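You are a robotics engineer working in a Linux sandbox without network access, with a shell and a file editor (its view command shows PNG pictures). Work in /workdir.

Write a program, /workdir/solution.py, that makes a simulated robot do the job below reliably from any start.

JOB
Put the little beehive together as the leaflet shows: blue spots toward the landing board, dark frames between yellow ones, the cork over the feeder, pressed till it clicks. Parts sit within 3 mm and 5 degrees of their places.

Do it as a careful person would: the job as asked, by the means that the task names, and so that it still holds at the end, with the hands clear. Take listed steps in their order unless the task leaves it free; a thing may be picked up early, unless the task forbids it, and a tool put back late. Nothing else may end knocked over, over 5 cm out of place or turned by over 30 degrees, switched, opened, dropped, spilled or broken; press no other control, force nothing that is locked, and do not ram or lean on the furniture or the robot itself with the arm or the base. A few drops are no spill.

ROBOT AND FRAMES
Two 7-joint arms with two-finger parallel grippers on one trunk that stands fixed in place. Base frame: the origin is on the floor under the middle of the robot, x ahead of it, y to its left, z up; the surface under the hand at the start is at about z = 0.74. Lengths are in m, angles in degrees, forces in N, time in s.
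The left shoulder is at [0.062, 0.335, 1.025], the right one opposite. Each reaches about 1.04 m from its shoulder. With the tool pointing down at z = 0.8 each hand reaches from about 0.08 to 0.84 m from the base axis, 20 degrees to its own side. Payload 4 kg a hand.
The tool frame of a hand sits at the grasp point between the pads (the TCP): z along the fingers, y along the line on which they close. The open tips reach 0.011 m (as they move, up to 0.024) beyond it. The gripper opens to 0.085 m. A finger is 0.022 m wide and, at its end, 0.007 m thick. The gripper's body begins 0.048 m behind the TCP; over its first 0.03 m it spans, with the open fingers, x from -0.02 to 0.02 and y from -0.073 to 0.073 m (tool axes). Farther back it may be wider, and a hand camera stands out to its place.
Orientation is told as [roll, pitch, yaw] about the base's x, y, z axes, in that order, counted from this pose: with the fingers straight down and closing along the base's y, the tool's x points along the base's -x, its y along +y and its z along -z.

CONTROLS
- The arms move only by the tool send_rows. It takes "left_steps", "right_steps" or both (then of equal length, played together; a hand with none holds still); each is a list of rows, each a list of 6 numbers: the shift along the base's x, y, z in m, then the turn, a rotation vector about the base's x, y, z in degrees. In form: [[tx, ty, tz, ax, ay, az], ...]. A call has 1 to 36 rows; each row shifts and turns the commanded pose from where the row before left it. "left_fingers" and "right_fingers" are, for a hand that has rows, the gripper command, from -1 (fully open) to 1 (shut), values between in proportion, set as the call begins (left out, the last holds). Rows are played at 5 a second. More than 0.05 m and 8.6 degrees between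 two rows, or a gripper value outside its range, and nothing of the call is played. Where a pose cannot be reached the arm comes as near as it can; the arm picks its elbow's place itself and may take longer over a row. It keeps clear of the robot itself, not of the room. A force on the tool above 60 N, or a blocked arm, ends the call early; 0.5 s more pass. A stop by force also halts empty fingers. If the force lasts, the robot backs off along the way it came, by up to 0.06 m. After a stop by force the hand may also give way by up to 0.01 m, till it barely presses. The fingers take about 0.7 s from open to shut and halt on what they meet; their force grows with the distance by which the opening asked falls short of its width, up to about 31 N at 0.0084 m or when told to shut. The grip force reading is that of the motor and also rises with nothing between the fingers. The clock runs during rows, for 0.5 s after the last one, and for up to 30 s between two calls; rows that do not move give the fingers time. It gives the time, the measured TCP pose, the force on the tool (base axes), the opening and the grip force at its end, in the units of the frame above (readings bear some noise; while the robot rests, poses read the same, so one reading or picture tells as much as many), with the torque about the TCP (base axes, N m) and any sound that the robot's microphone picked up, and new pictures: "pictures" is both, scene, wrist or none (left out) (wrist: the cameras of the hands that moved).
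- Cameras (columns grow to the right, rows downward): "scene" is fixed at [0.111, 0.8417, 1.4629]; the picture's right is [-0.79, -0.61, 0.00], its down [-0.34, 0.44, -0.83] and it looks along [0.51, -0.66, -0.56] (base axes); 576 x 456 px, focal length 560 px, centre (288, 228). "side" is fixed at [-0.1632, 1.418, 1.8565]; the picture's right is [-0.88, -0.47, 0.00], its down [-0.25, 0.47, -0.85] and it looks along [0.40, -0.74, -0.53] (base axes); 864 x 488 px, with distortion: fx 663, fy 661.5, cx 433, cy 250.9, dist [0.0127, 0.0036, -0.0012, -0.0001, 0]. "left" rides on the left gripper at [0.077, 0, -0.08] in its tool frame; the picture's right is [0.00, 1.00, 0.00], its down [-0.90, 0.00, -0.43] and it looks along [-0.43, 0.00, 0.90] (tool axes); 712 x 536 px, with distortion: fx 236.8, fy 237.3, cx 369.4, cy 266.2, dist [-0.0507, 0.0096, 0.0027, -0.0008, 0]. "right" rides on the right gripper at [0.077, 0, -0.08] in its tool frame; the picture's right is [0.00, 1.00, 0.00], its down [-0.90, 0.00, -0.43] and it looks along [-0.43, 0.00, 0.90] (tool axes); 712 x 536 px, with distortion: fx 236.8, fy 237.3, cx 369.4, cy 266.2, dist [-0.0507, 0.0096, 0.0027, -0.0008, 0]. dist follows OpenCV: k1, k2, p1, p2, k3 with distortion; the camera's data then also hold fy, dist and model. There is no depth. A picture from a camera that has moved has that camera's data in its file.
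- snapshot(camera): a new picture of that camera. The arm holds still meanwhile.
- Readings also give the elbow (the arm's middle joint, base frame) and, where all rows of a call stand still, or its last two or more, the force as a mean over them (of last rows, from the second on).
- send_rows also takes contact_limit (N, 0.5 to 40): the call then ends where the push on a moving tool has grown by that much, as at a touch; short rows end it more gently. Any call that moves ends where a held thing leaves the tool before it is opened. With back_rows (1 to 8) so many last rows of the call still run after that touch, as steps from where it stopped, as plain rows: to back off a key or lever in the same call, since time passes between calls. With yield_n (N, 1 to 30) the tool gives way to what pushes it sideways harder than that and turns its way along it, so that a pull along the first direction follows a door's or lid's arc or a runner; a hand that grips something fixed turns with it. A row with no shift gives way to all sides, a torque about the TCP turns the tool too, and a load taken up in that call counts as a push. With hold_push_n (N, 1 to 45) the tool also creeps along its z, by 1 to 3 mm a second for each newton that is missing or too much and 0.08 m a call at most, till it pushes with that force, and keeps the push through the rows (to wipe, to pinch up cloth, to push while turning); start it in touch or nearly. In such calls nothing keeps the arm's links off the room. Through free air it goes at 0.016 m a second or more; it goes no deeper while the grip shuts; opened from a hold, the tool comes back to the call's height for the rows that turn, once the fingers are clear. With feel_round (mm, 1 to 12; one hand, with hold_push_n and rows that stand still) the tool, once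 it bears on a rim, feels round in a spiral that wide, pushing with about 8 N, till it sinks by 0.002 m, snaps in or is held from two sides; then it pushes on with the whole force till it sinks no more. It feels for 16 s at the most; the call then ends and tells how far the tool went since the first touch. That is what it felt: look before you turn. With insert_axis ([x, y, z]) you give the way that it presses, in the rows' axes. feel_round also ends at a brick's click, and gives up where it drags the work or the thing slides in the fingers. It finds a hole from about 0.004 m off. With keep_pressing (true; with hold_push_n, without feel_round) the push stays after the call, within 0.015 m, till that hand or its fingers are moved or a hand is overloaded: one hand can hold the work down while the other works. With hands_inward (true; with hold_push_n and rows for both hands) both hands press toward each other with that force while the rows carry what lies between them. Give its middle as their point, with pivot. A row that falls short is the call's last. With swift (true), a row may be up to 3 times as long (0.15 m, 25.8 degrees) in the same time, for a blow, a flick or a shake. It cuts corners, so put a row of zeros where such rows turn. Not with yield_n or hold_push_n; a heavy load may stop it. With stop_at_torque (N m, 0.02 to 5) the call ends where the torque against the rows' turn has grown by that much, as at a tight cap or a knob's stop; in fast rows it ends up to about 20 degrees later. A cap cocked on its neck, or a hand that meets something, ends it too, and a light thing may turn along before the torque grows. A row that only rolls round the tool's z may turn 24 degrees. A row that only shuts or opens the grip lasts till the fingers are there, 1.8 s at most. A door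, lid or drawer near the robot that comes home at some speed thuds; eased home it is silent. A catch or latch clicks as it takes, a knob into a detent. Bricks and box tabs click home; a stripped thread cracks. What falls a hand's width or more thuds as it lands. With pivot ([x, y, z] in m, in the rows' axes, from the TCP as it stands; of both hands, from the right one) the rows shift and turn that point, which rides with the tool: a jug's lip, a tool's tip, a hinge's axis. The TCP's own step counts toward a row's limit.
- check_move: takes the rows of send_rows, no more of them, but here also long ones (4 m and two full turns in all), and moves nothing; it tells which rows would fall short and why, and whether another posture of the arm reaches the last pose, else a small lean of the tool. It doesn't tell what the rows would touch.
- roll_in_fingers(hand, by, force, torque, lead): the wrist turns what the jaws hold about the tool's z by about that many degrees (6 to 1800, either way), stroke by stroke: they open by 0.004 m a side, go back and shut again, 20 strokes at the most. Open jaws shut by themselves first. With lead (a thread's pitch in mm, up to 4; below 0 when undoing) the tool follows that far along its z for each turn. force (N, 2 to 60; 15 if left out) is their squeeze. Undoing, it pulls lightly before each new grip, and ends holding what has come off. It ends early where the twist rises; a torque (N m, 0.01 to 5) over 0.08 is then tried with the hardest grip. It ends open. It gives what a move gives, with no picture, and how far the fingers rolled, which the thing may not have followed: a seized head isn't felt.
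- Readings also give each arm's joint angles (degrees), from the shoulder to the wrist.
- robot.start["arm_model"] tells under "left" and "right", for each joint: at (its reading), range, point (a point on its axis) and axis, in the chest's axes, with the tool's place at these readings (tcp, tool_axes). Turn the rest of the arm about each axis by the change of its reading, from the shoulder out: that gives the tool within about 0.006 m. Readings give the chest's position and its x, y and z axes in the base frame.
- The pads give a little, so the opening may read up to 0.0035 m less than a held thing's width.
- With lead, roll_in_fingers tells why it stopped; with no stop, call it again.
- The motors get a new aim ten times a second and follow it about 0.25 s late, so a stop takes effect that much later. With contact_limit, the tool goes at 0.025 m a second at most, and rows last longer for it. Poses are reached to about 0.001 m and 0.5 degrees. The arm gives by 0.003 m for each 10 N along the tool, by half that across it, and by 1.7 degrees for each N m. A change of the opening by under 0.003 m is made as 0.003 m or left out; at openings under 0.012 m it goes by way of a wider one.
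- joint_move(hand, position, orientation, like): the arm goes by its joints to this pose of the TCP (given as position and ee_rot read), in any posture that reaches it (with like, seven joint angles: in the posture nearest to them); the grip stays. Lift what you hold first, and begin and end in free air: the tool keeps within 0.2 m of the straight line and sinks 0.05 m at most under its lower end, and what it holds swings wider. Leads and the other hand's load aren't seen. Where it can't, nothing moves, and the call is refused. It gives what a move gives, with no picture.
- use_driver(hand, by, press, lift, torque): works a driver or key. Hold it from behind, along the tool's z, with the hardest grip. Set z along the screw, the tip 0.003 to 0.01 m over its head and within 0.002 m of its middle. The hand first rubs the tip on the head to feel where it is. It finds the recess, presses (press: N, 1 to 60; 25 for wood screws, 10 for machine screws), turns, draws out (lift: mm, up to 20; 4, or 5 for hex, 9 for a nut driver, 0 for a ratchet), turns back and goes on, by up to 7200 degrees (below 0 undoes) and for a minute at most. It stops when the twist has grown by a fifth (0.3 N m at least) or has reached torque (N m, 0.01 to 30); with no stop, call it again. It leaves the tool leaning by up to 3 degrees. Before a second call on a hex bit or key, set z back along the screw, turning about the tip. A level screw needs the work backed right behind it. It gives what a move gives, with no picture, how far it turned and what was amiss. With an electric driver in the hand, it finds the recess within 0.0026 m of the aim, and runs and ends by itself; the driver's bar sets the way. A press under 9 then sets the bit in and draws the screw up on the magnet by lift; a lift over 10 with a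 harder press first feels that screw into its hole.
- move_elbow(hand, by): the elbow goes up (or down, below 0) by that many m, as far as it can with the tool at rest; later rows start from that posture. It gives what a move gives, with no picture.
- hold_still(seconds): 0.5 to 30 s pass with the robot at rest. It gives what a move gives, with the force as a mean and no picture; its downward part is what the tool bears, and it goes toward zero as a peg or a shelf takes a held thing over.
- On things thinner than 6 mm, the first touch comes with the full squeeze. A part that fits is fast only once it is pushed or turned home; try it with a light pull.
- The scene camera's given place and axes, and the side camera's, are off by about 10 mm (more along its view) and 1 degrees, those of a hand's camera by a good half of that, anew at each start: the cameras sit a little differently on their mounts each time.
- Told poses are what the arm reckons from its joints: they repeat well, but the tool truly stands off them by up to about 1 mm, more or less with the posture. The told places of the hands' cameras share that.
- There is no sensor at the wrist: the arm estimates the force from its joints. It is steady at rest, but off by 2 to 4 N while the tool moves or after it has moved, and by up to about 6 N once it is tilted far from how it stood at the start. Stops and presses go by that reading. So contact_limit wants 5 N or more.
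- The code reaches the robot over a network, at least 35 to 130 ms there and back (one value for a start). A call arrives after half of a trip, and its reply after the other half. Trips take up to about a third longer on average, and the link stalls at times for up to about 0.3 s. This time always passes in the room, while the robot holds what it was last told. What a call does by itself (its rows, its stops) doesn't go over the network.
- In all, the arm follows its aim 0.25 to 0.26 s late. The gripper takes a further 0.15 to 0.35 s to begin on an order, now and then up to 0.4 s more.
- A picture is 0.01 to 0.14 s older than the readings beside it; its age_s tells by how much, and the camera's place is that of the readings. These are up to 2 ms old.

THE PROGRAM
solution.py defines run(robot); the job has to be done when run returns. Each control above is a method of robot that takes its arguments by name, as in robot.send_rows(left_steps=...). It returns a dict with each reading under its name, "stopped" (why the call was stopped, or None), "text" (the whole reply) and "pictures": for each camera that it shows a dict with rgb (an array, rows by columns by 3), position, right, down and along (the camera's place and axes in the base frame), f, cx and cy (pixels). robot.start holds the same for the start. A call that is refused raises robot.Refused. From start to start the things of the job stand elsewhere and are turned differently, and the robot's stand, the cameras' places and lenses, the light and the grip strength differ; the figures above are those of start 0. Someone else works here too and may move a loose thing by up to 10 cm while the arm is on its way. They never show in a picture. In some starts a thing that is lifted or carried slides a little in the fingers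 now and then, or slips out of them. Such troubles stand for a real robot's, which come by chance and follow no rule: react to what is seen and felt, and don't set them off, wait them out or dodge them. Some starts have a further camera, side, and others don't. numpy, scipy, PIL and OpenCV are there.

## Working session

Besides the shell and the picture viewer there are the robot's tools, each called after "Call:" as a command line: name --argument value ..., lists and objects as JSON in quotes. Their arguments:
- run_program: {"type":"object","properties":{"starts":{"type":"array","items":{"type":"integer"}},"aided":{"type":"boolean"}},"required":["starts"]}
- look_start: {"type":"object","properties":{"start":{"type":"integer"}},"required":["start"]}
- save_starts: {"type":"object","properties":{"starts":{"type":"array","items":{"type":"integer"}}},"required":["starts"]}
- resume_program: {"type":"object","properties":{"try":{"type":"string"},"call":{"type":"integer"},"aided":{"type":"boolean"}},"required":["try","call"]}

Start 0 reads:
t: 0.0
left_position: [0.457, 0.0507, 0.9909]
left_ee_rot: [0.0, -0.1, 0.0]
left_force: [0.0, 0.0, 0.0]
left_torque: [0.0, 0.0, 0.0]
left_finger_gap: 0.0853
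left_grip_force: 0.0
left_joint angles: [24.5, 27.6, -16.5, 81.9, 8.1, 71.6, 138.1]
left_elbow: [0.2379, 0.255, 1.3981]
right_position: [0.4511, -0.3789, 1.0719]
right_ee_rot: [0.2, -0.1, 0.1]
right_force: [0.0, 0.0, 0.0]
right_torque: [0.0, 0.0, 0.0]
right_finger_gap: 0.0853
right_grip_force: 0.1
right_joint angles: [46.7, 23.5, 79.4, 90.2, -23.3, 85.6, -146.2]
right_elbow: [0.1872, -0.2112, 1.408]
chest position: [0.0002, -0.0001, 1.0247]
chest axes: [[1.0, -0.0004, 0.0], [0.0004, 1.0, 0.0], [0.0, 0.0, 1.0]]
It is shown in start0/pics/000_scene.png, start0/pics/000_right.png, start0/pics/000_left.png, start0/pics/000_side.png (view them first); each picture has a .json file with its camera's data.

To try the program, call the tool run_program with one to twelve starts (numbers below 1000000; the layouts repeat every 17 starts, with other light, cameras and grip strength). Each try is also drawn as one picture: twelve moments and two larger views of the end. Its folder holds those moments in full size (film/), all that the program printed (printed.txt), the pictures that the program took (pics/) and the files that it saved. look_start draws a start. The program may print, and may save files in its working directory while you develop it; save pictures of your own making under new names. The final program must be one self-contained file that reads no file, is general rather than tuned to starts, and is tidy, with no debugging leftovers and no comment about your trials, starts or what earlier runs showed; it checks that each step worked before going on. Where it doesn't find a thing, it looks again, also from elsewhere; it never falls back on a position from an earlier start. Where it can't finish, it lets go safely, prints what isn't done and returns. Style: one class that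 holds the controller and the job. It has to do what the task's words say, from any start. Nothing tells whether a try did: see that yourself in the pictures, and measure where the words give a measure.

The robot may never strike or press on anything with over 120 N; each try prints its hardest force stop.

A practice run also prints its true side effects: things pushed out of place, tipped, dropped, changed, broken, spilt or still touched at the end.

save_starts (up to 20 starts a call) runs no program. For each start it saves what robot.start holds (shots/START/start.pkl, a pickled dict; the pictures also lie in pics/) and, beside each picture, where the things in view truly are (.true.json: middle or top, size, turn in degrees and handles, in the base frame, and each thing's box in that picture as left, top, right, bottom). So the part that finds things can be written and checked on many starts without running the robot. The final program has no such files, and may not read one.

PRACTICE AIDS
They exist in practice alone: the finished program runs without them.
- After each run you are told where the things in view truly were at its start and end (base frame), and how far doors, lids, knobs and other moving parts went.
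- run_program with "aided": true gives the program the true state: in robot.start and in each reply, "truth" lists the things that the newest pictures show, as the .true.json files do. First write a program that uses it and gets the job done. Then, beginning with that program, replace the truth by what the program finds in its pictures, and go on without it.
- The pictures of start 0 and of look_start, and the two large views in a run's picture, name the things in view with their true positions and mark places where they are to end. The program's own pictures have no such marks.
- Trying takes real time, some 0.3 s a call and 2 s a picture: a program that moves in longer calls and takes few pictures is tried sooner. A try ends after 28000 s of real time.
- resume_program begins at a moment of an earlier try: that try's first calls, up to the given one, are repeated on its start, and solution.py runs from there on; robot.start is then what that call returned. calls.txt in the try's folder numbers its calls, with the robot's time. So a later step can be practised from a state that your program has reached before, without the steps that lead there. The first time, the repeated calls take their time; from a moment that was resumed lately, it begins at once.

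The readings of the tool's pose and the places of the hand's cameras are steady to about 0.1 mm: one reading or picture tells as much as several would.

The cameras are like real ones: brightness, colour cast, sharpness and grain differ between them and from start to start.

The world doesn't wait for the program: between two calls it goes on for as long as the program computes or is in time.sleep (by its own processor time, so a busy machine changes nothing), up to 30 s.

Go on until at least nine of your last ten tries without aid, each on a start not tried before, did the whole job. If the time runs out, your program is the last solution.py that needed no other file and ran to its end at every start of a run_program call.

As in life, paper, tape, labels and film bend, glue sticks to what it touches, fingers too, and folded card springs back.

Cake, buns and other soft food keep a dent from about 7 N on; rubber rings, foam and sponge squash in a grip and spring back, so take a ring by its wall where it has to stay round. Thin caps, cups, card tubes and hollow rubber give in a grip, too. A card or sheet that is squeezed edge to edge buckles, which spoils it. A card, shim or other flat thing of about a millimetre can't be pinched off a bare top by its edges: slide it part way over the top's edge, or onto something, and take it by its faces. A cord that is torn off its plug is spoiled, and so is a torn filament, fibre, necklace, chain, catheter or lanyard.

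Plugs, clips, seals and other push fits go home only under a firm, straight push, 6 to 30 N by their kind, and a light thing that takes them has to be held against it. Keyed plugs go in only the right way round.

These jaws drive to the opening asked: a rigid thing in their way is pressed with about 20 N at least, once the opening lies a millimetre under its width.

```bash
cd /workdir; ls -laR . | head -50; nproc; free -g; python3 -c "import cv2, scipy, numpy; print(cv2.__version__, scipy.__version__, numpy.__version__)"; cat start0/pics/*.json
```

```text
.:
total 16
drwxr-xr-x  4 agent agent 4096 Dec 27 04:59 .
drwxr-xr-x 22 root  root  4096 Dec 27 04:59 ..
drwxr-xr-x  2 agent agent 4096 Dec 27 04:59 pics
drwxr-xr-x  3 agent agent 4096 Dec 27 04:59 start0

./pics:
total 8
drwxr-xr-x 2 agent agent 4096 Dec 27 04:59 .
drwxr-xr-x 4 agent agent 4096 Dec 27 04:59 ..

./start0:
total 12
drwxr-xr-x 3 agent agent 4096 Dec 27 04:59 .
drwxr-xr-x 4 agent agent 4096 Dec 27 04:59 ..
drwxr-xr-x 2 agent agent 4096 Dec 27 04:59 pics

./start0/pics:
total 2000
drwxr-xr-x 2 agent agent   4096 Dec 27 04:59 .
drwxr-xr-x 3 agent agent   4096 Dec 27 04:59 ..
-rw-r--r-- 1 agent agent    271 Jan  1  1970 000_left.json
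-rw-r--r-- 1 agent agent 495285 Jan  1  1970 000_left.png
-rw-r--r-- 1 agent agent    276 Jan  1  1970 000_right.json
-rw-r--r-- 1 agent agent 506499 Jan  1  1970 000_right.png
-rw-r--r-- 1 agent agent    197 Jan  1  1970 000_scene.json
-rw-r--r-- 1 agent agent 432688 Jan  1  1970 000_scene.png
-rw-r--r-- 1 agent agent    276 Jan  1  1970 000_side.json
-rw-r--r-- 1 agent agent 583399 Jan  1  1970 000_side.png
2
               total        used        free      shared  buff/cache   available
Mem:               3           0           3           0           0           3
Swap:              0           0           0
4.12.0 1.16.1 2.3.5
{"position": [0.3809, 0.0501, 1.0703], "right": [0.0011, 1.0, -0.0], "down": [0.9024, -0.001, 0.4309], "along": [0.4309, -0.0005, -0.9024], "f": 236.8, "cx": 369.4, "cy": 266.2, "fy": 237.3, "dist": [-0.0507, 0.0096, 0.0027, -0.0008, 0], "model": "radial", "age_s": 0.04}{"position": [0.3739, -0.3783, 1.1518], "right": [-0.0001, 1.0, 0.0023], "down": [0.9021, -0.0009, 0.4314], "along": [0.4314, 0.0021, -0.9022], "f": 236.8, "cx": 369.4, "cy": 266.2, "fy": 237.3, "dist": [-0.0507, 0.0096, 0.0027, -0.0008, 0], "model": "radial", "age_s": 0.017}{"position": [0.111, 0.8417, 1.4629], "right": [-0.792, -0.6105, 0.0], "down": [-0.3427, 0.4446, -0.8276], "along": [0.5052, -0.6555, -0.5613], "f": 560.4, "cx": 288.0, "cy": 228.0, "age_s": 0.077}{"position": [-0.1632, 1.418, 1.8565], "right": [-0.8811, -0.473, 0.0], "down": [-0.2526, 0.4705, -0.8455], "along": [0.3999, -0.7449, -0.534], "f": 663.0, "cx": 433.0, "cy": 250.9, "fy": 661.5, "dist": [0.0127, 0.0036, -0.0012, -0.0001, 0], "model": "radial", "age_s": 0.113}
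```

View /workdir/start0/pics/000_scene.png

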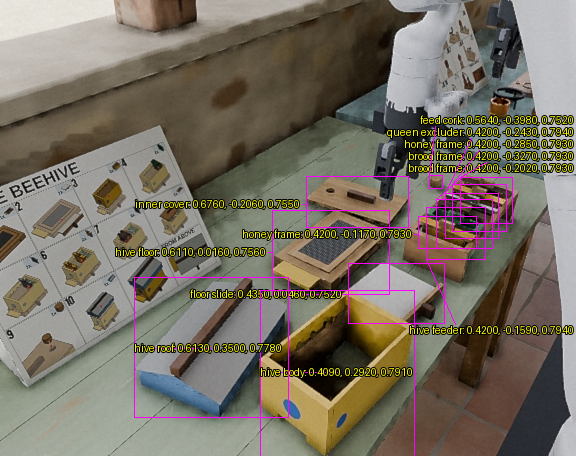

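View /workdir/start0/pics/000_left.png

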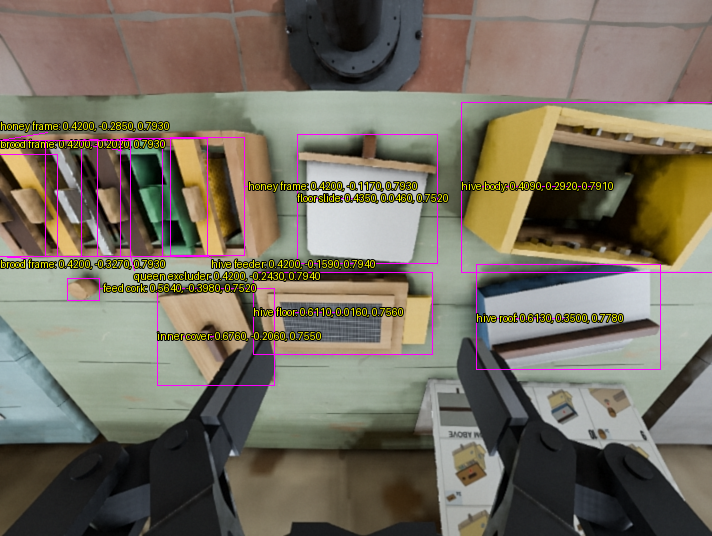

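View /workdir/start0/pics/000_right.png

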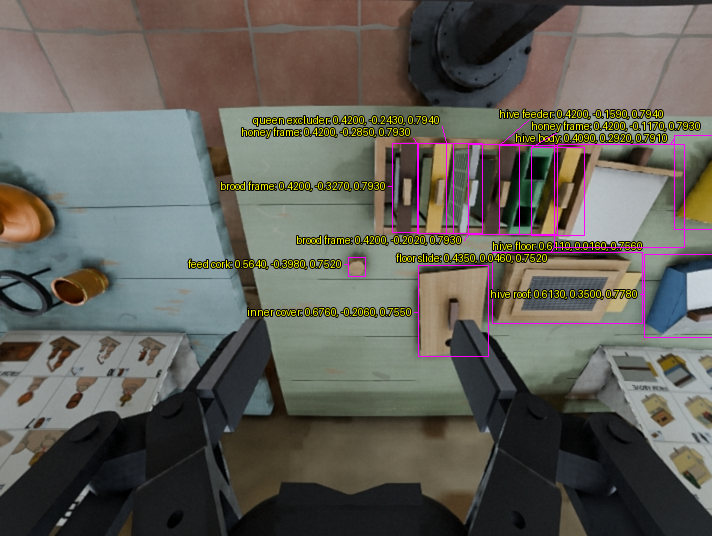

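View /workdir/start0/pics/000_side.png

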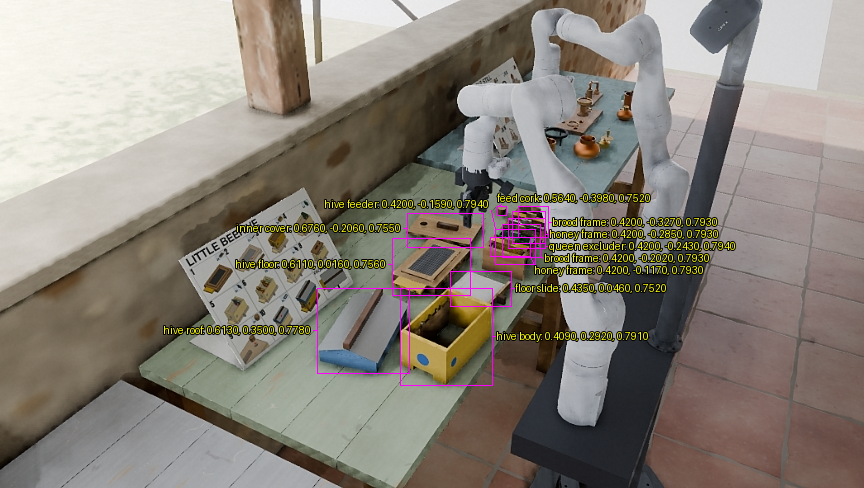

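Call:
save_starts --starts '[0,1,2,3,4,5,6,7,8,9,10,11,12,13,14,15,16]'

```text
shots/0: start.pkl, pics/000_scene.true.json, pics/000_right.true.json, pics/000_left.true.json, pics/000_side.true.json
shots/1: start.pkl, pics/000_scene.true.json, pics/000_right.true.json, pics/000_left.true.json, pics/000_side.true.json
shots/2: start.pkl, pics/000_scene.true.json, pics/000_right.true.json, pics/000_left.true.json, pics/000_side.true.json
shots/3: start.pkl, pics/000_scene.true.json, pics/000_right.true.json, pics/000_left.true.json, pics/000_side.true.json
shots/4: start.pkl, pics/000_scene.true.json, pics/000_right.true.json, pics/000_left.true.json, pics/000_side.true.json
shots/5: start.pkl, pics/000_scene.true.json, pics/000_right.true.json, pics/000_left.true.json, pics/000_side.true.json
shots/6: start.pkl, pics/000_scene.true.json, pics/000_right.true.json, pics/000_left.true.json, pics/000_side.true.json
shots/7: start.pkl, pics/000_scene.true.json, pics/000_right.true.json, pics/000_left.true.json, pics/000_side.true.json
shots/8: start.pkl, pics/000_scene.true.json, pics/000_right.true.json, pics/000_left.true.json, pics/000_side.true.json
shots/9: start.pkl, pics/000_scene.true.json, pics/000_right.true.json, pics/000_left.true.json, pics/000_side.true.json
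shots/10: start.pkl, pics/000_scene.true.json, pics/000_right.true.json, pics/000_left.true.json, pics/000_side.true.json
shots/11: start.pkl, pics/000_scene.true.json, pics/000_right.true.json, pics/000_left.true.json, pics/000_side.true.json
shots/12: start.pkl, pics/000_scene.true.json, pics/000_right.true.json, pics/000_left.true.json, pics/000_side.true.json
shots/13: start.pkl, pics/000_scene.true.json, pics/000_right.true.json, pics/000_left.true.json, pics/000_side.true.json
shots/14: start.pkl, pics/000_scene.true.json, pics/000_right.true.json, pics/000_left.true.json, pics/000_side.true.json
shots/15: start.pkl, pics/000_scene.true.json, pics/000_right.true.json, pics/000_left.true.json, pics/000_side.true.json
shots/16: start.pkl, pics/000_scene.true.json, pics/000_right.true.json, pics/000_left.true.json, pics/000_side.true.json
```

```bash
cd /workdir; ls shots/0 shots/0/pics; cat shots/0/pics/000_scene.true.json; echo; python3 -c "
import pickle
s=pickle.load(open('shots/0/start.pkl','rb'))
for k,v in s.items():
    if k=='pictures':
        for c,p in v.items(): print(c,{a:(b.shape if hasattr(b,'shape') and b.ndim>1 else b) for a,b in p.items()})
    else: print(repr(k),repr(v))
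"
```

```text
shots/0:
pics
start.pkl

shots/0/pics:
000_left.json
000_left.png
000_left.true.json
000_right.json
000_right.png
000_right.true.json
000_scene.json
000_scene.png
000_scene.true.json
000_side.json
000_side.png
000_side.true.json
{"time_s": 0.0, "things": [{"name": "hive floor", "centre": [0.611, 0.016, 0.756], "size": [0.259, 0.14, 0.032], "yaw": -91.0, "tilt": 0, "foot_top_z": [0.74, 0.772], "box": [272, 210, 389, 294]}, {"name": "floor slide", "centre": [0.435, 0.046, 0.752], "size": [0.164, 0.16, 0.024], "yaw": -95.0, "tilt": 0, "foot_top_z": [0.74, 0.764], "box": [348, 263, 444, 323]}, {"name": "hive body", "centre": [0.409, 0.292, 0.791], "size": [0.21, 0.128, 0.103], "yaw": -95.0, "tilt": 0, "foot_top_z": [0.74, 0.843], "box": [260, 290, 414, 456]}, {"name": "honey frame", "centre": [0.42, -0.117, 0.793], "size": [0.02, 0.114, 0.09], "yaw": -90.0, "tilt": 0, "foot_top_z": [0.748, 0.838], "box": [418, 216, 476, 248]}, {"name": "brood frame", "centre": [0.42, -0.202, 0.793], "size": [0.02, 0.114, 0.09], "yaw": -90.0, "tilt": 0, "foot_top_z": [0.748, 0.838], "box": [436, 199, 492, 248]}, {"name": "brood frame", "centre": [0.42, -0.327, 0.793], "size": [0.02, 0.114, 0.09], "yaw": -90.0, "tilt": 0, "foot_top_z": [0.748, 0.838], "box": [460, 177, 512, 223]}, {"name": "honey frame", "centre": [0.42, -0.285, 0.793], "size": [0.02, 0.114, 0.09], "yaw": -90.0, "tilt": 0, "foot_top_z": [0.748, 0.838], "box": [452, 184, 506, 231]}, {"name": "queen excluder", "centre": [0.42, -0.243, 0.794], "size": [0.01, 0.114, 0.088], "yaw": -90.0, "tilt": 0, "foot_top_z": [0.75, 0.838], "box": [445, 193, 498, 238]}, {"name": "hive feeder", "centre": [0.42, -0.159, 0.794], "size": [0.032, 0.114, 0.088], "yaw": -90.0, "tilt": 0, "foot_top_z": [0.75, 0.838], "box": [426, 207, 485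, 259]}, {"name": "inner cover", "centre": [0.676, -0.206, 0.755], "size": [0.21, 0.128, 0.03], "yaw": 7.0, "tilt": 0, "foot_top_z": [0.74, 0.77], "box": [306, 176, 408, 227]}, {"name": "hive roof", "centre": [0.613, 0.35, 0.778], "size": [0.236, 0.156, 0.076], "yaw": 102.0, "tilt": 0, "foot_top_z": [0.74, 0.816], "box": [134, 277, 288, 417]}, {"name": "feed cork", "centre": [0.564, -0.398, 0.752], "size": [0.03, 0.03, 0.024], "yaw": -110.0, "tilt": 0, "foot_top_z": [0.74, 0.763], "box": [429, 175, 442, 188]}]}
'stopped' None
'text' 't: 0.0\nleft_position: [0.457, 0.0507, 0.9909]\nleft_ee_rot: [0.0, -0.1, 0.0]\nleft_force: [0.0, 0.0, 0.0]\nleft_torque: [0.0, 0.0, 0.0]\nleft_finger_gap: 0.0853\nleft_grip_force: 0.0\nleft_joint angles: [24.5, 27.6, -16.5, 81.9, 8.1, 71.6, 138.1]\nleft_elbow: [0.2379, 0.255, 1.3981]\nright_position: [0.4511, -0.3789, 1.0719]\nright_ee_rot: [0.2, -0.1, 0.1]\nright_force: [0.0, 0.0, 0.0]\nright_torque: [0.0, 0.0, 0.0]\nright_finger_gap: 0.0853\nright_grip_force: 0.1\nright_joint angles: [46.7, 23.5, 79.4, 90.2, -23.3, 85.6, -146.2]\nright_elbow: [0.1872, -0.2112, 1.408]\nchest position: [0.0002, -0.0001, 1.0247]\nchest axes: [[1.0, -0.0004, 0.0], [0.0004, 1.0, 0.0], [0.0, 0.0, 1.0]]'
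't' 0.0
'left_position' [0.457, 0.0507, 0.9909]
'left_ee_rot' [0.0, -0.1, 0.0]
'left_force' [0.0, 0.0, 0.0]
'left_torque' [0.0, 0.0, 0.0]
'left_finger_gap' 0.0853
'left_grip_force' 0.0
'left_joint angles' [24.5, 27.6, -16.5, 81.9, 8.1, 71.6, 138.1]
'left_elbow' [0.2379, 0.255, 1.3981]
'right_position' [0.4511, -0.3789, 1.0719]
'right_ee_rot' [0.2, -0.1, 0.1]
'right_force' [0.0, 0.0, 0.0]
'right_torque' [0.0, 0.0, 0.0]
'right_finger_gap' 0.0853
'right_grip_force' 0.1
'right_joint angles' [46.7, 23.5, 79.4, 90.2, -23.3, 85.6, -146.2]
'right_elbow' [0.1872, -0.2112, 1.408]
'chest position' [0.0002, -0.0001, 1.0247]
'chest axes' [[1.0, -0.0004, 0.0], [0.0004, 1.0, 0.0], [0.0, 0.0, 1.0]]
scene {'position': array([0.111 , 0.8417, 1.4629]), 'right': array([-0.792 , -0.6105,  0.    ]), 'down': array([-0.3427,  0.4446, -0.8276]), 'along': array([ 0.5052, -0.6555, -0.5613]), 'f': 560.4, 'cx': 288.0, 'cy': 228.0, 'age_s': 0.077, 'rgb': (456, 576, 3)}
right {'position': array([ 0.3739, -0.3783,  1.1518]), 'right': array([-1.0e-04,  1.0e+00,  2.3e-03]), 'down': array([ 9.021e-01, -9.000e-04,  4.314e-01]), 'along': array([ 0.4314,  0.0021, -0.9022]), 'f': 236.8, 'cx': 369.4, 'cy': 266.2, 'fy': 237.3, 'dist': array([-0.0507,  0.0096,  0.0027, -0.0008,  0.    ]), 'model': 'radial', 'age_s': 0.017, 'rgb': (536, 712, 3)}
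left {'position': array([0.3809, 0.0501, 1.0703]), 'right': array([ 0.0011,  1.    , -0.    ]), 'down': array([ 0.9024, -0.001 ,  0.4309]), 'along': array([ 4.309e-01, -5.000e-04, -9.024e-01]), 'f': 236.8, 'cx': 369.4, 'cy': 266.2, 'fy': 237.3, 'dist': array([-0.0507,  0.0096,  0.0027, -0.0008,  0.    ]), 'model': 'radial', 'age_s': 0.04, 'rgb': (536, 712, 3)}
side {'position': array([-0.1632,  1.418 ,  1.8565]), 'right': array([-0.8811, -0.473 ,  0.    ]), 'down': array([-0.2526,  0.4705, -0.8455]), 'along': array([ 0.3999, -0.7449, -0.534 ]), 'f': 663.0, 'cx': 433.0, 'cy': 250.9, 'fy': 661.5, 'dist': array([ 0.0127,  0.0036, -0.0012, -0.0001,  0.    ]), 'model': 'radial', 'age_s': 0.113, 'rgb': (488, 864, 3)}
'arm_model' {'left': {'at': [24.54, 27.62, -16.53, 81.91, 8.06, 71.59, 138.13], 'range': [[-175.0, 175.0], [-126.0, 126.0], [-175.0, 175.0], [2.0, 145.0], [-175.0, 175.0], [-117.0, 117.0], [-175.0, 175.0]], 'point': [[0.06, 0.33, -0.1284], [0.0622, 0.3349, 0.0], [0.1536, 0.3002, 0.1864], [0.2383, 0.2548, 0.3737], [0.3818, 0.1181, 0.3088], [0.4566, 0.0509, 0.2754], [0.4567, 0.0509, 0.1079]], 'axis': [[0.0, 0.0, -1.0], [0.4153, 0.9097, 0.0], [0.4218, -0.1925, 0.886], [0.6274, 0.7675, -0.1319], [0.7075, -0.6325, -0.3153], [0.6668, 0.7452, 0.0013], [0.0013, 0.0005, -1.0]], 'slides': [False, False, False, False, False, False, False], 'tcp': [0.4569, 0.051, -0.0341], 'tool_axes': [[-1.0, -0.0007, -0.0013], [-0.0007, 1.0, 0.0005], [0.0013, 0.0005, -1.0]]}, 'right': {'at': [46.68, 23.49, 79.41, 90.22, -23.34, 85.61, -146.2], 'range': [[-175.0, 175.0], [-126.0, 126.0], [-175.0, 175.0], [2.0, 145.0], [-175.0, 175.0], [-117.0, 117.0], [-175.0, 175.0]], 'point': [[0.06, -0.33, -0.1284], [0.0639, -0.3337, 0.0], [0.1261, -0.2771, 0.1929], [0.1867, -0.2111, 0.3834], [0.3627, -0.3213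, 0.3649], [0.4507, -0.3797, 0.3568], [0.4511, -0.3791, 0.1893]], 'axis': [[0.0, 0.0, 1.0], [-0.7275, 0.6861, 0.0], [-0.2735, -0.29, -0.9171], [0.4848, 0.7819, -0.3918], [-0.8297, 0.5529, 0.0767], [0.5548, 0.832, 0.0034], [-0.0017, -0.0029, 1.0]], 'slides': [False, False, False, False, False, False, False], 'tcp': [0.4514, -0.3787, 0.0473], 'tool_axes': [[-1.0, -0.0018, -0.0017], [-0.0018, 1.0, 0.0029], [0.0017, 0.0029, -1.0]]}}
```

```bash
cd /workdir; cat > lib0.py <<'E'
import pickle, json, numpy as np, glob
def load(n): return pickle.load(open(f'shots/{n}/start.pkl','rb'))
def truth(n):
    out={}
    for f in glob.glob(f'shots/{n}/pics/*.true.json'):
        for t in json.load(open(f))['things']:
            out[(t['name'],tuple(t['centre']))]=t
    return list(out.values())
E
python3 -c "
from lib0 import *
import cv2
for n in range(17):
    s=load(n)
    print(n,list(s['pictures']),s['left_position'],s['right_position'],s['left_ee_rot'],s['right_ee_rot'],s['chest position'], s['chest axes'][0])
    for t in sorted(truth(n),key=lambda t:t['name']): print('   ',t['name'],t['centre'],t['size'],t['yaw'],t['tilt'],t['foot_top_z'])
" > layouts.txt; head -80 layouts.txt
python3 -c "
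from lib0 import *
import cv2
ims=[load(n)['pictures']['scene']['rgb'] for n in range(17)]
ims+= [ims[0]*0]
for k in range(2):
    a=ims[9*k:9*k+9]
    cv2.imwrite(f'pics/scenes{k}.png',np.vstack([np.hstack(a[3*i:3*i+3]) for i in range(3)])[...,::-1])
"
```

```text
0 ['scene', 'right', 'left', 'side'] [0.457, 0.0507, 0.9909] [0.4511, -0.3789, 1.0719] [0.0, -0.1, 0.0] [0.2, -0.1, 0.1] [0.0002, -0.0001, 1.0247] [1.0, -0.0004, 0.0]
    brood frame [0.42, -0.202, 0.793] [0.02, 0.114, 0.09] -90.0 0 [0.748, 0.838]
    brood frame [0.42, -0.327, 0.793] [0.02, 0.114, 0.09] -90.0 0 [0.748, 0.838]
    feed cork [0.564, -0.398, 0.752] [0.03, 0.03, 0.024] -110.0 0 [0.74, 0.763]
    floor slide [0.435, 0.046, 0.752] [0.164, 0.16, 0.024] -95.0 0 [0.74, 0.764]
    hive body [0.409, 0.292, 0.791] [0.21, 0.128, 0.103] -95.0 0 [0.74, 0.843]
    hive feeder [0.42, -0.159, 0.794] [0.032, 0.114, 0.088] -90.0 0 [0.75, 0.838]
    hive floor [0.611, 0.016, 0.756] [0.259, 0.14, 0.032] -91.0 0 [0.74, 0.772]
    hive roof [0.613, 0.35, 0.778] [0.236, 0.156, 0.076] 102.0 0 [0.74, 0.816]
    honey frame [0.42, -0.117, 0.793] [0.02, 0.114, 0.09] -90.0 0 [0.748, 0.838]
    honey frame [0.42, -0.285, 0.793] [0.02, 0.114, 0.09] -90.0 0 [0.748, 0.838]
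    inner cover [0.676, -0.206, 0.755] [0.21, 0.128, 0.03] 7.0 0 [0.74, 0.77]
    queen excluder [0.42, -0.243, 0.794] [0.01, 0.114, 0.088] -90.0 0 [0.75, 0.838]
1 ['scene', 'right', 'left', 'side'] [0.4552, 0.2972, 1.0613] [0.5349, -0.0949, 1.0165] [0.0, -0.1, 0.1] [0.0, -0.1, 0.0] [-0.0001, 0.0001, 1.0248] [1.0, 0.0, 0.0]
    brood frame [0.37, -0.052, 0.793] [0.02, 0.114, 0.09] -90.0 0 [0.748, 0.838]
    brood frame [0.37, -0.177, 0.793] [0.02, 0.114, 0.09] -90.0 0 [0.748, 0.838]
    feed cork [0.546, -0.199, 0.752] [0.03, 0.03, 0.024] -64.0 0 [0.74, 0.763]
    floor slide [0.376, 0.237, 0.752] [0.164, 0.16, 0.024] -83.0 0 [0.74, 0.764]
    hive body [0.387, 0.495, 0.791] [0.21, 0.128, 0.103] 123.0 0 [0.74, 0.843]
    hive feeder [0.37, -0.009, 0.794] [0.032, 0.114, 0.088] -90.0 0 [0.75, 0.838]
    hive floor [0.597, 0.245, 0.756] [0.259, 0.14, 0.032] -88.0 0 [0.74, 0.772]
    hive roof [0.618, 0.546, 0.778] [0.236, 0.156, 0.076] 102.0 0 [0.74, 0.816]
    honey frame [0.37, 0.033, 0.793] [0.02, 0.114, 0.09] -90.0 0 [0.748, 0.838]
    honey frame [0.37, -0.135, 0.793] [0.02, 0.114, 0.09] -90.0 0 [0.748, 0.838]
    inner cover [0.597, -0.026, 0.755] [0.21, 0.128, 0.03] -66.0 0 [0.74, 0.77]
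    queen excluder [0.37, -0.093, 0.794] [0.01, 0.114, 0.088] -90.0 0 [0.75, 0.838]
2 ['scene', 'right', 'left', 'side'] [0.3764, 0.0096, 1.0572] [0.432, -0.3302, 1.0581] [0.0, -0.1, 0.0] [0.0, -0.1, -0.1] [0.0, 0.0, 1.0248] [1.0, -0.0004, 0.0]
    brood frame [0.37, -0.252, 0.793] [0.02, 0.114, 0.09] -90.0 0 [0.748, 0.838]
    brood frame [0.37, -0.377, 0.793] [0.02, 0.114, 0.09] -90.0 0 [0.748, 0.838]
    feed cork [0.533, -0.471, 0.752] [0.03, 0.03, 0.024] 98.0 0 [0.74, 0.763]
    floor slide [0.34, -0.01, 0.752] [0.164, 0.16, 0.024] -154.0 0 [0.74, 0.764]
    hive body [0.375, 0.274, 0.791] [0.21, 0.128, 0.103] -73.0 0 [0.74, 0.843]
    hive feeder [0.37, -0.209, 0.794] [0.032, 0.114, 0.088] -90.0 0 [0.75, 0.838]
    hive floor [0.592, 0.008, 0.756] [0.259, 0.14, 0.032] -80.0 0 [0.74, 0.772]
    hive roof [0.603, 0.32, 0.778] [0.236, 0.156, 0.076] 112.0 0 [0.74, 0.816]
    honey frame [0.37, -0.167, 0.793] [0.02, 0.114, 0.09] -90.0 0 [0.748, 0.838]
    honey frame [0.37, -0.335, 0.793] [0.02, 0.114, 0.09] -90.0 0 [0.748, 0.838]
    inner cover [0.528, -0.266, 0.755] [0.21, 0.128, 0.03] -89.0 0 [0.74, 0.77]
    queen excluder [0.37, -0.293, 0.794] [0.01, 0.114, 0.088] -90.0 0 [0.75, 0.838]
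3 ['scene', 'right', 'left', 'side'] [0.5114, 0.1857, 1.0485] [0.4774, -0.2602, 0.9969] [0.0, -0.1, 0.0] [0.0, -0.1, -0.1] [0.0001, -0.0002, 1.0247] [1.0, -0.0004, 0.0]
    brood frame [0.42, -0.152, 0.793] [0.02, 0.114, 0.09] -90.0 0 [0.748, 0.838]
    brood frame [0.42, -0.277, 0.793] [0.02, 0.114, 0.09] -90.0 0 [0.748, 0.838]
    feed cork [0.534, -0.295, 0.752] [0.03, 0.03, 0.024] -50.0 0 [0.74, 0.763]
    floor slide [0.422, 0.097, 0.752] [0.164, 0.16, 0.024] -85.0 0 [0.74, 0.764]
    hive body [0.422, 0.408, 0.791] [0.21, 0.128, 0.103] -94.0 0 [0.74, 0.843]
    hive feeder [0.42, -0.109, 0.794] [0.032, 0.114, 0.088] -90.0 0 [0.75, 0.838]
    hive floor [0.677, 0.083, 0.756] [0.259, 0.14, 0.032] 4.0 0 [0.74, 0.772]
    hive roof [0.648, 0.32, 0.778] [0.236, 0.156, 0.076] -86.0 0 [0.74, 0.816]
    honey frame [0.42, -0.067, 0.793] [0.02, 0.114, 0.09] -90.0 0 [0.748, 0.838]
    honey frame [0.42, -0.235, 0.793] [0.02, 0.114, 0.09] -90.0 0 [0.748, 0.838]
    inner cover [0.696, -0.123, 0.755] [0.21, 0.128, 0.03] 29.0 0 [0.74, 0.77]
    queen excluder [0.42, -0.193, 0.794] [0.01, 0.114, 0.088] -90.0 0 [0.75, 0.838]
4 ['scene', 'right', 'left', 'side'] [0.4975, 0.2183, 1.0261] [0.5051, -0.2008, 1.0324] [0.0, 0.0, 0.0] [0.0, -0.1, -0.1] [0.0, -0.0, 1.0247] [1.0, -0.0004, 0.0]
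    brood frame [0.37, -0.052, 0.793] [0.02, 0.114, 0.09] -90.0 0 [0.748, 0.838]
    brood frame [0.37, -0.177, 0.793] [0.02, 0.114, 0.09] -90.0 0 [0.748, 0.838]
    feed cork [0.465, -0.221, 0.752] [0.03, 0.03, 0.024] -97.0 0 [0.74, 0.763]
    floor slide [0.34, 0.211, 0.752] [0.164, 0.16, 0.024] 118.0 0 [0.74, 0.764]
    hive body [0.381, 0.459, 0.791] [0.21, 0.128, 0.103] -95.0 0 [0.74, 0.843]
    hive feeder [0.37, -0.009, 0.794] [0.032, 0.114, 0.088] -90.0 0 [0.75, 0.838]
    hive floor [0.587, 0.219, 0.756] [0.259, 0.14, 0.032] -89.0 0 [0.74, 0.772]
    hive roof [0.592, 0.525, 0.778] [0.236, 0.156, 0.076] -64.0 0 [0.74, 0.816]
    honey frame [0.37, 0.033, 0.793] [0.02, 0.114, 0.09] -90.0 0 [0.748, 0.838]
    honey frame [0.37, -0.135, 0.793] [0.02, 0.114, 0.09] -90.0 0 [0.748, 0.838]
    inner cover [0.528, -0.069, 0.755] [0.21, 0.128, 0.03] 90.0 0 [0.74, 0.77]
    queen excluder [0.37, -0.093, 0.794] [0.01, 0.114, 0.088] -90.0 0 [0.75, 0.838]
5 ['scene', 'right', 'left', 'side'] [0.4382, 0.1392, 1.068] [0.4323, -0.3298, 1.0839] [-0.1, 0.1, 0.1] [0.0, -0.1, -0.1] [-0.0, 0.0001, 1.0249] [1.0, -0.0004, 0.0]
    brood frame [0.37, -0.202, 0.793] [0.02, 0.114, 0.09] -90.0 0 [0.748, 0.838]
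    brood frame [0.37, -0.327, 0.793] [0.02, 0.114, 0.09] -90.0 0 [0.748, 0.838]
    feed cork [0.626, -0.39, 0.752] [0.03, 0.03, 0.024] -121.0 0 [0.74, 0.763]
    floor slide [0.383, 0.06, 0.752] [0.164, 0.16, 0.024] -85.0 0 [0.74, 0.764]
    hive body [0.384, 0.36, 0.791] [0.21, 0.128, 0.103] -116.0 0 [0.74, 0.843]
    hive feeder [0.37, -0.159, 0.794] [0.032, 0.114, 0.088] -90.0 0 [0.75, 0.838]
    hive floor [0.578, 0.083, 0.756] [0.259, 0.14, 0.032] -94.0 0 [0.74, 0.772]
    hive roof [0.608, 0.384, 0.778] [0.236, 0.156, 0.076] 80.0 0 [0.74, 0.816]
    honey frame [0.37, -0.117, 0.793] [0.02, 0.114, 0.09] -90.0 0 [0.748, 0.838]
    honey frame [0.37, -0.285, 0.793] [0.02, 0.114, 0.09] -90.0 0 [0.748, 0.838]
    inner cover [0.622, -0.181, 0.755] [0.21, 0.128, 0.03] -94.0 0 [0.74, 0.77]
    queen excluder [0.37, -0.243, 0.794] [0.01, 0.114, 0.088] -90.0 0 [0.75, 0.838]
6 ['scene', 'right', 'left', 'side'] [0.4275, 0.1696, 1.0793] [0.4898, -0.2357, 1.0679] [0.0, 0.0, -0.1] [0.0, -0.1, -0.1] [-0.0001, -0.0, 1.0247] [1.0, -0.0004, 0.0]
    brood frame [0.47, -0.102, 0.793] [0.02, 0.114, 0.09] -90.0 0 [0.748, 0.838]
```

View /workdir/pics/scenes0.png

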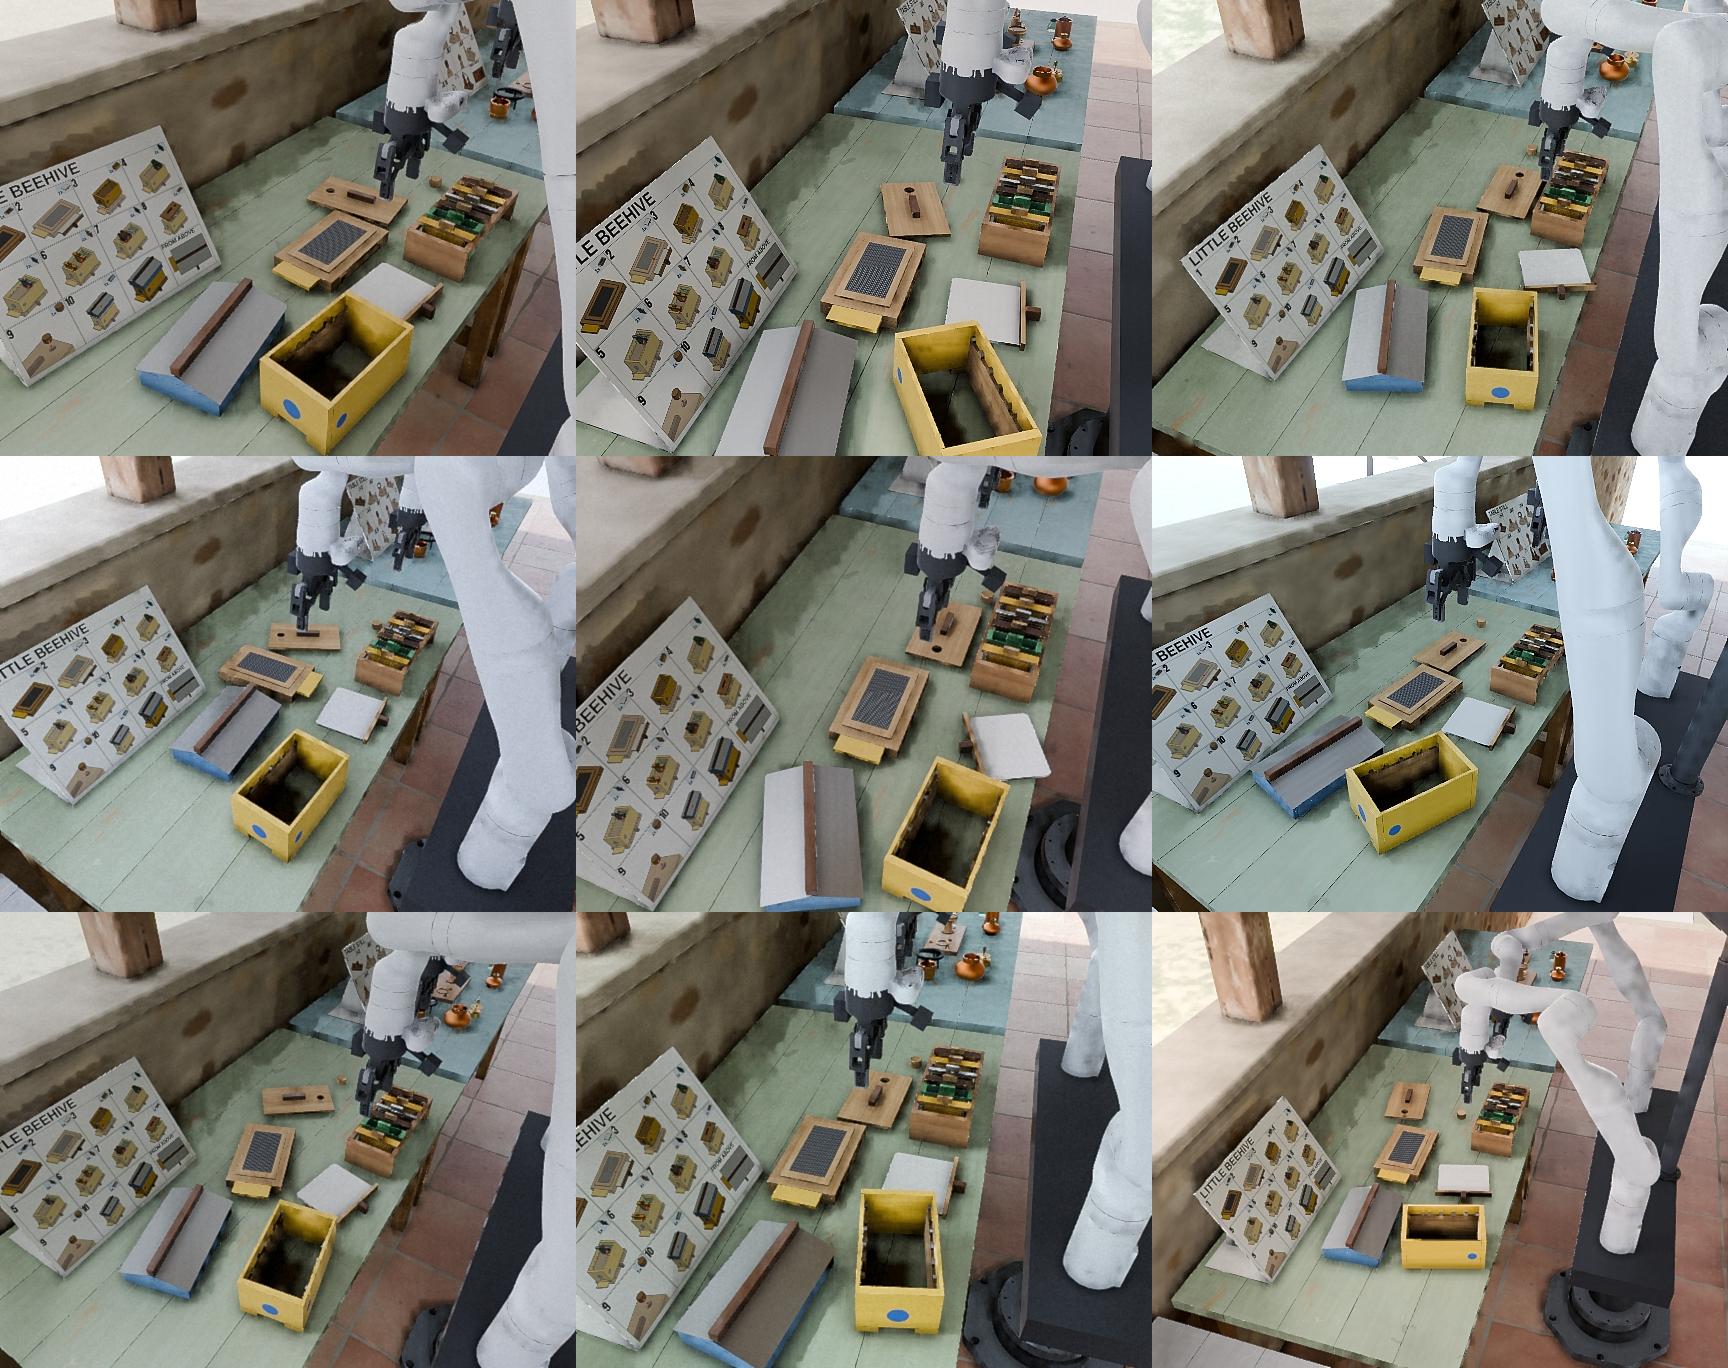

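View /workdir/pics/scenes1.png

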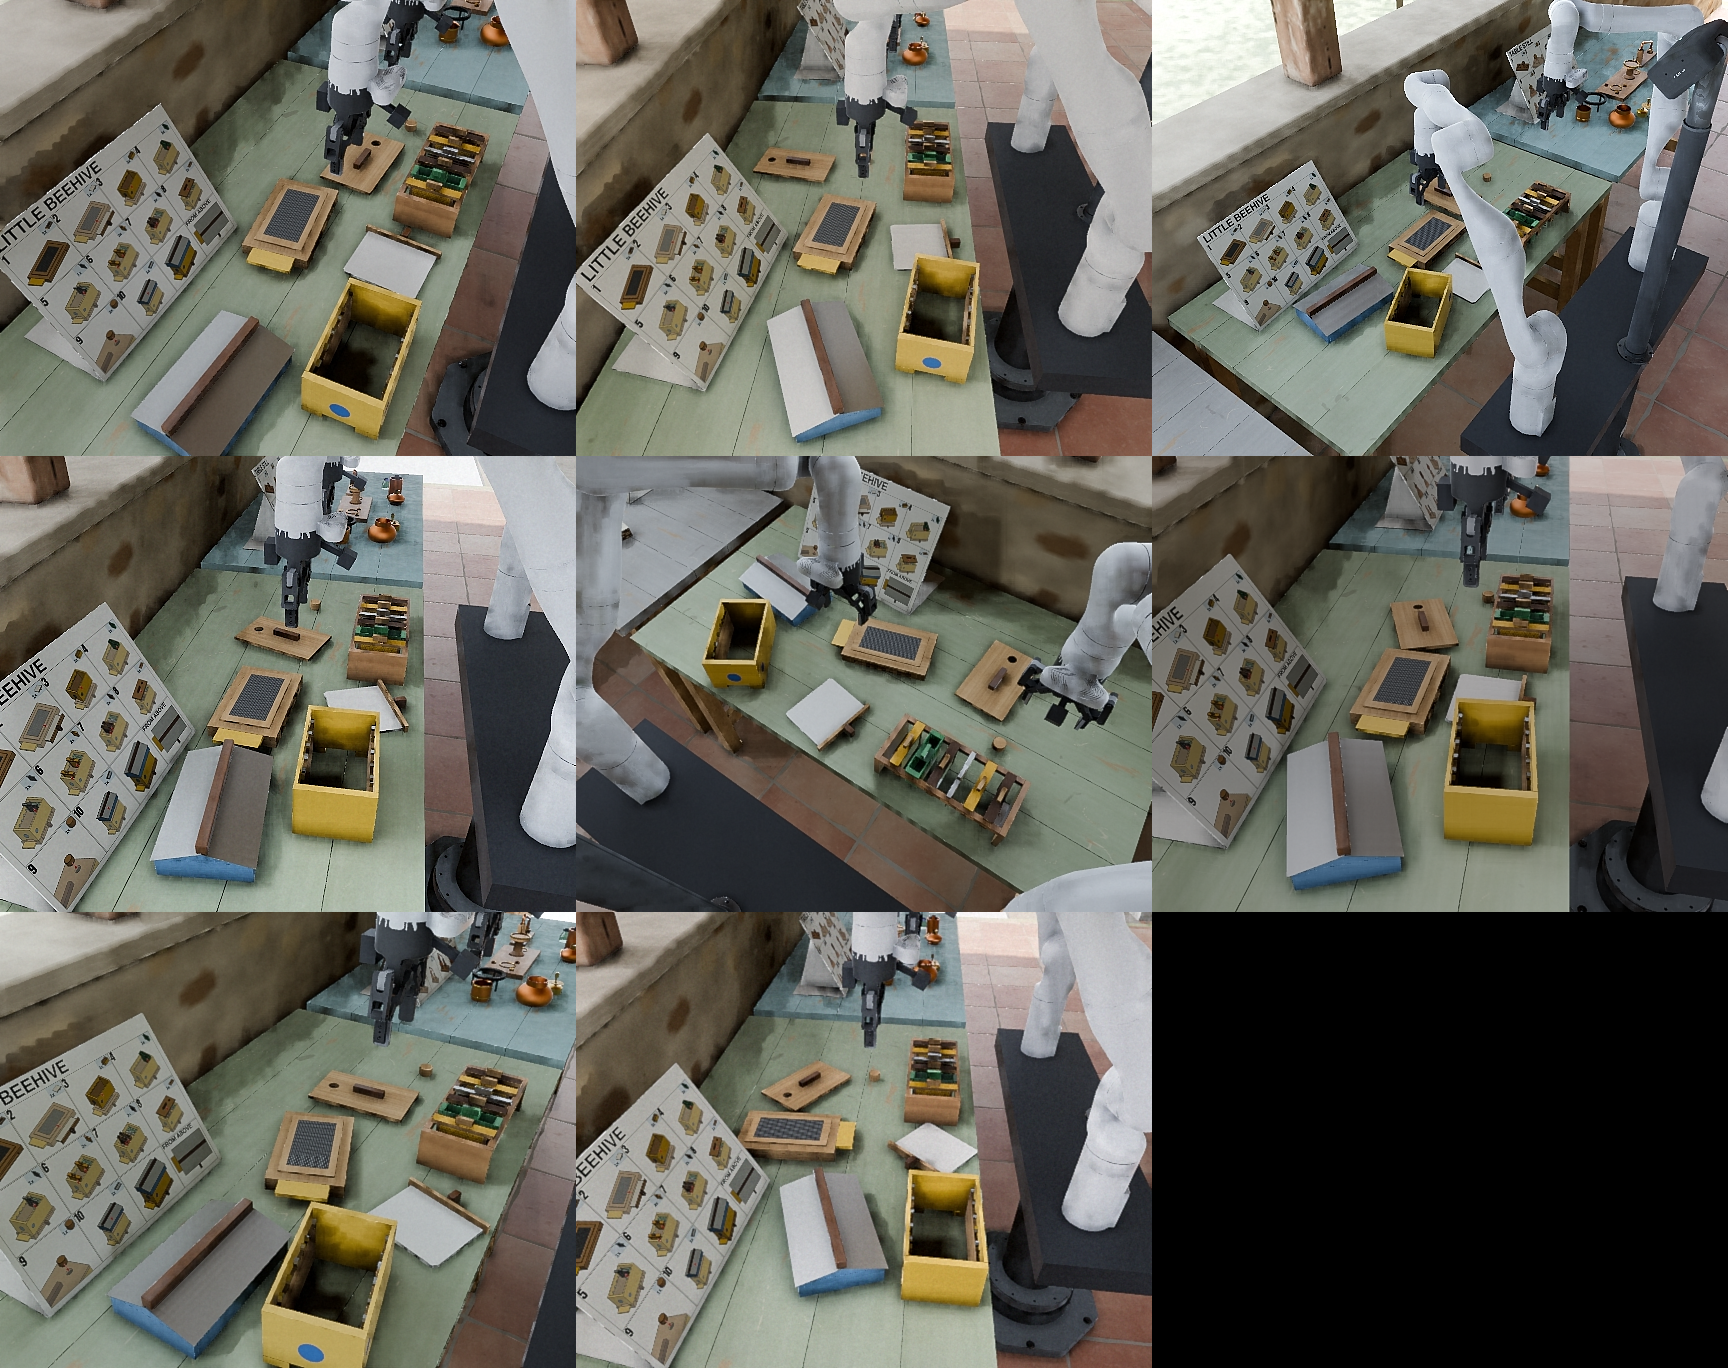

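```bash
cd /workdir; python3 -c "
from lib0 import *
for n in range(17):
    s=load(n)
    T={t['name']:t for t in truth(n)}
    print(n,len(s['pictures']),' | '.join('%s %.3f %.3f %4d'%(k.split()[1][:5],*T[k]['centre'][:2],T[k]['yaw']) if k in T else '--' for k in ['hive floor','floor slide','hive body','hive roof','inner cover','feed cork','hive feeder']))
print(set(k for n in range(17) for t in truth(n) for k in t))
print(set(t['name'] for n in range(17) for t in truth(n)))
"
```

```text
0 4 floor 0.611 0.016  -91 | slide 0.435 0.046  -95 | body 0.409 0.292  -95 | roof 0.613 0.350  102 | cover 0.676 -0.206    7 | cork 0.564 -0.398 -110 | feede 0.420 -0.159  -90
1 4 floor 0.597 0.245  -88 | slide 0.376 0.237  -83 | body 0.387 0.495  123 | roof 0.618 0.546  102 | cover 0.597 -0.026  -66 | cork 0.546 -0.199  -64 | feede 0.370 -0.009  -90
2 4 floor 0.592 0.008  -80 | slide 0.340 -0.010 -154 | body 0.375 0.274  -73 | roof 0.603 0.320  112 | cover 0.528 -0.266  -89 | cork 0.533 -0.471   98 | feede 0.370 -0.209  -90
3 4 floor 0.677 0.083    4 | slide 0.422 0.097  -85 | body 0.422 0.408  -94 | roof 0.648 0.320  -86 | cover 0.696 -0.123   29 | cork 0.534 -0.295  -50 | feede 0.420 -0.109  -90
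4 4 floor 0.587 0.219  -89 | slide 0.340 0.211  118 | body 0.381 0.459  -95 | roof 0.592 0.525  -64 | cover 0.528 -0.069   90 | cork 0.465 -0.221  -97 | feede 0.370 -0.009  -90
5 4 floor 0.578 0.083  -94 | slide 0.383 0.060  -85 | body 0.384 0.360 -116 | roof 0.608 0.384   80 | cover 0.622 -0.181  -94 | cork 0.626 -0.390 -121 | feede 0.370 -0.159  -90
6 4 floor 0.711 0.154  -68 | slide 0.486 0.142 -101 | body 0.474 0.391  -79 | roof 0.717 0.453  -74 | cover 0.773 -0.125 -142 | cork 0.705 -0.290  -78 | feede 0.470 -0.059  -90
7 4 floor 0.600 0.217  -90 | slide 0.373 0.208  -90 | body 0.381 0.438  -77 | roof 0.581 0.542  -99 | cover 0.538 -0.044  -92 | cork 0.477 -0.220 -100 | feede 0.370 -0.009  -90
8 4 floor 0.716 0.178  -88 | slide 0.513 0.236 -165 | body 0.495 0.498   17 | roof 0.717 0.498   94 | cover 0.807 -0.109  100 | cork 0.607 -0.078  -58 | feede 0.470 -0.009  -90
9 4 floor 0.620 0.201  -83 | slide 0.395 0.185   -3 | body 0.362 0.449  -88 | roof 0.558 0.591  -96 | cover 0.562 -0.080  -94 | cork 0.504 -0.262   15 | feede 0.370 -0.009  -90
10 4 floor 0.595 0.137 -101 | slide 0.375 0.150  -84 | body 0.358 0.386  -98 | roof 0.570 0.495  114 | cover 0.750 -0.154   -8 | cork 0.548 -0.202  -62 | feede 0.370 -0.109  -90
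11 4 floor 0.639 -0.013  -89 | slide 0.445 0.031    0 | body 0.445 0.254  113 | roof 0.655 0.327   82 | cover 0.732 -0.246 -180 | cork 0.675 -0.409  117 | feede 0.420 -0.209  -90
12 4 floor 0.605 0.141  -93 | slide 0.374 0.083  -67 | body 0.413 0.324   93 | roof 0.594 0.427   96 | cover 0.610 -0.161  -18 | cork 0.558 -0.351  127 | feede 0.370 -0.109  -90
13 4 floor 0.661 0.097  -74 | slide 0.416 0.092  -11 | body 0.443 0.388   32 | roof 0.680 0.443 -100 | cover 0.731 -0.199   -4 | cork 0.562 -0.276  111 | feede 0.420 -0.159  -90
14 4 floor 0.633 0.160  -93 | slide 0.454 0.143  -93 | body 0.437 0.366   95 | roof 0.653 0.462  -68 | cover 0.647 -0.113  -69 | cork 0.511 -0.260  174 | feede 0.420 -0.059  -90
15 4 floor 0.606 0.024  -70 | slide 0.361 0.068  -19 | body 0.416 0.317  -79 | roof 0.604 0.358  -92 | cover 0.614 -0.238    2 | cork 0.534 -0.408  -82 | feede 0.370 -0.159  -90
16 4 floor 0.672 0.175    2 | slide 0.368 0.184  141 | body 0.348 0.462   91 | roof 0.550 0.452  110 | cover 0.696 -0.045   57 | cork 0.524 -0.106 -108 | feede 0.370 -0.009  -90
{'centre', 'box', 'yaw', 'tilt', 'size', 'foot_top_z', 'name'}
{'queen excluder', 'honey frame', 'leaflet', 'hive floor', 'floor slide', 'hive body', 'hive feeder', 'hive roof', 'brood frame', 'inner cover', 'feed cork'}
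```

Call:
look_start --start 3

```text
t: 0.0
left_position: [0.5114, 0.1857, 1.0485]
left_ee_rot: [0.0, -0.1, 0.0]
left_force: [0.0, 0.0, 0.0]
left_torque: [0.0, 0.0, 0.0]
left_finger_gap: 0.0853
left_grip_force: 0.0
left_joint angles: [-6.0, 27.6, -38.9, 76.1, 17.2, 82.0, 147.9]
left_elbow: [0.2499, 0.357, 1.399]
right_position: [0.4774, -0.2602, 0.9969]
right_ee_rot: [0.0, -0.1, -0.1]
right_force: [0.0, 0.0, 0.0]
right_torque: [0.0, 0.0, 0.0]
right_finger_gap: 0.0853
right_grip_force: 0.1
right_joint angles: [-34.1, 36.0, -72.4, 92.3, 34.9, 77.8, 137.1]
right_elbow: [0.255, -0.474, 1.3689]
chest position: [0.0001, -0.0002, 1.0247]
chest axes: [[1.0, -0.0004, 0.0], [0.0004, 1.0, 0.0], [0.0, 0.0, 1.0]]
pictures: runs/002_start3/pics/000_scene.png, runs/002_start3/pics/000_right.png, runs/002_start3/pics/000_left.png, runs/002_start3/pics/000_side.png
```

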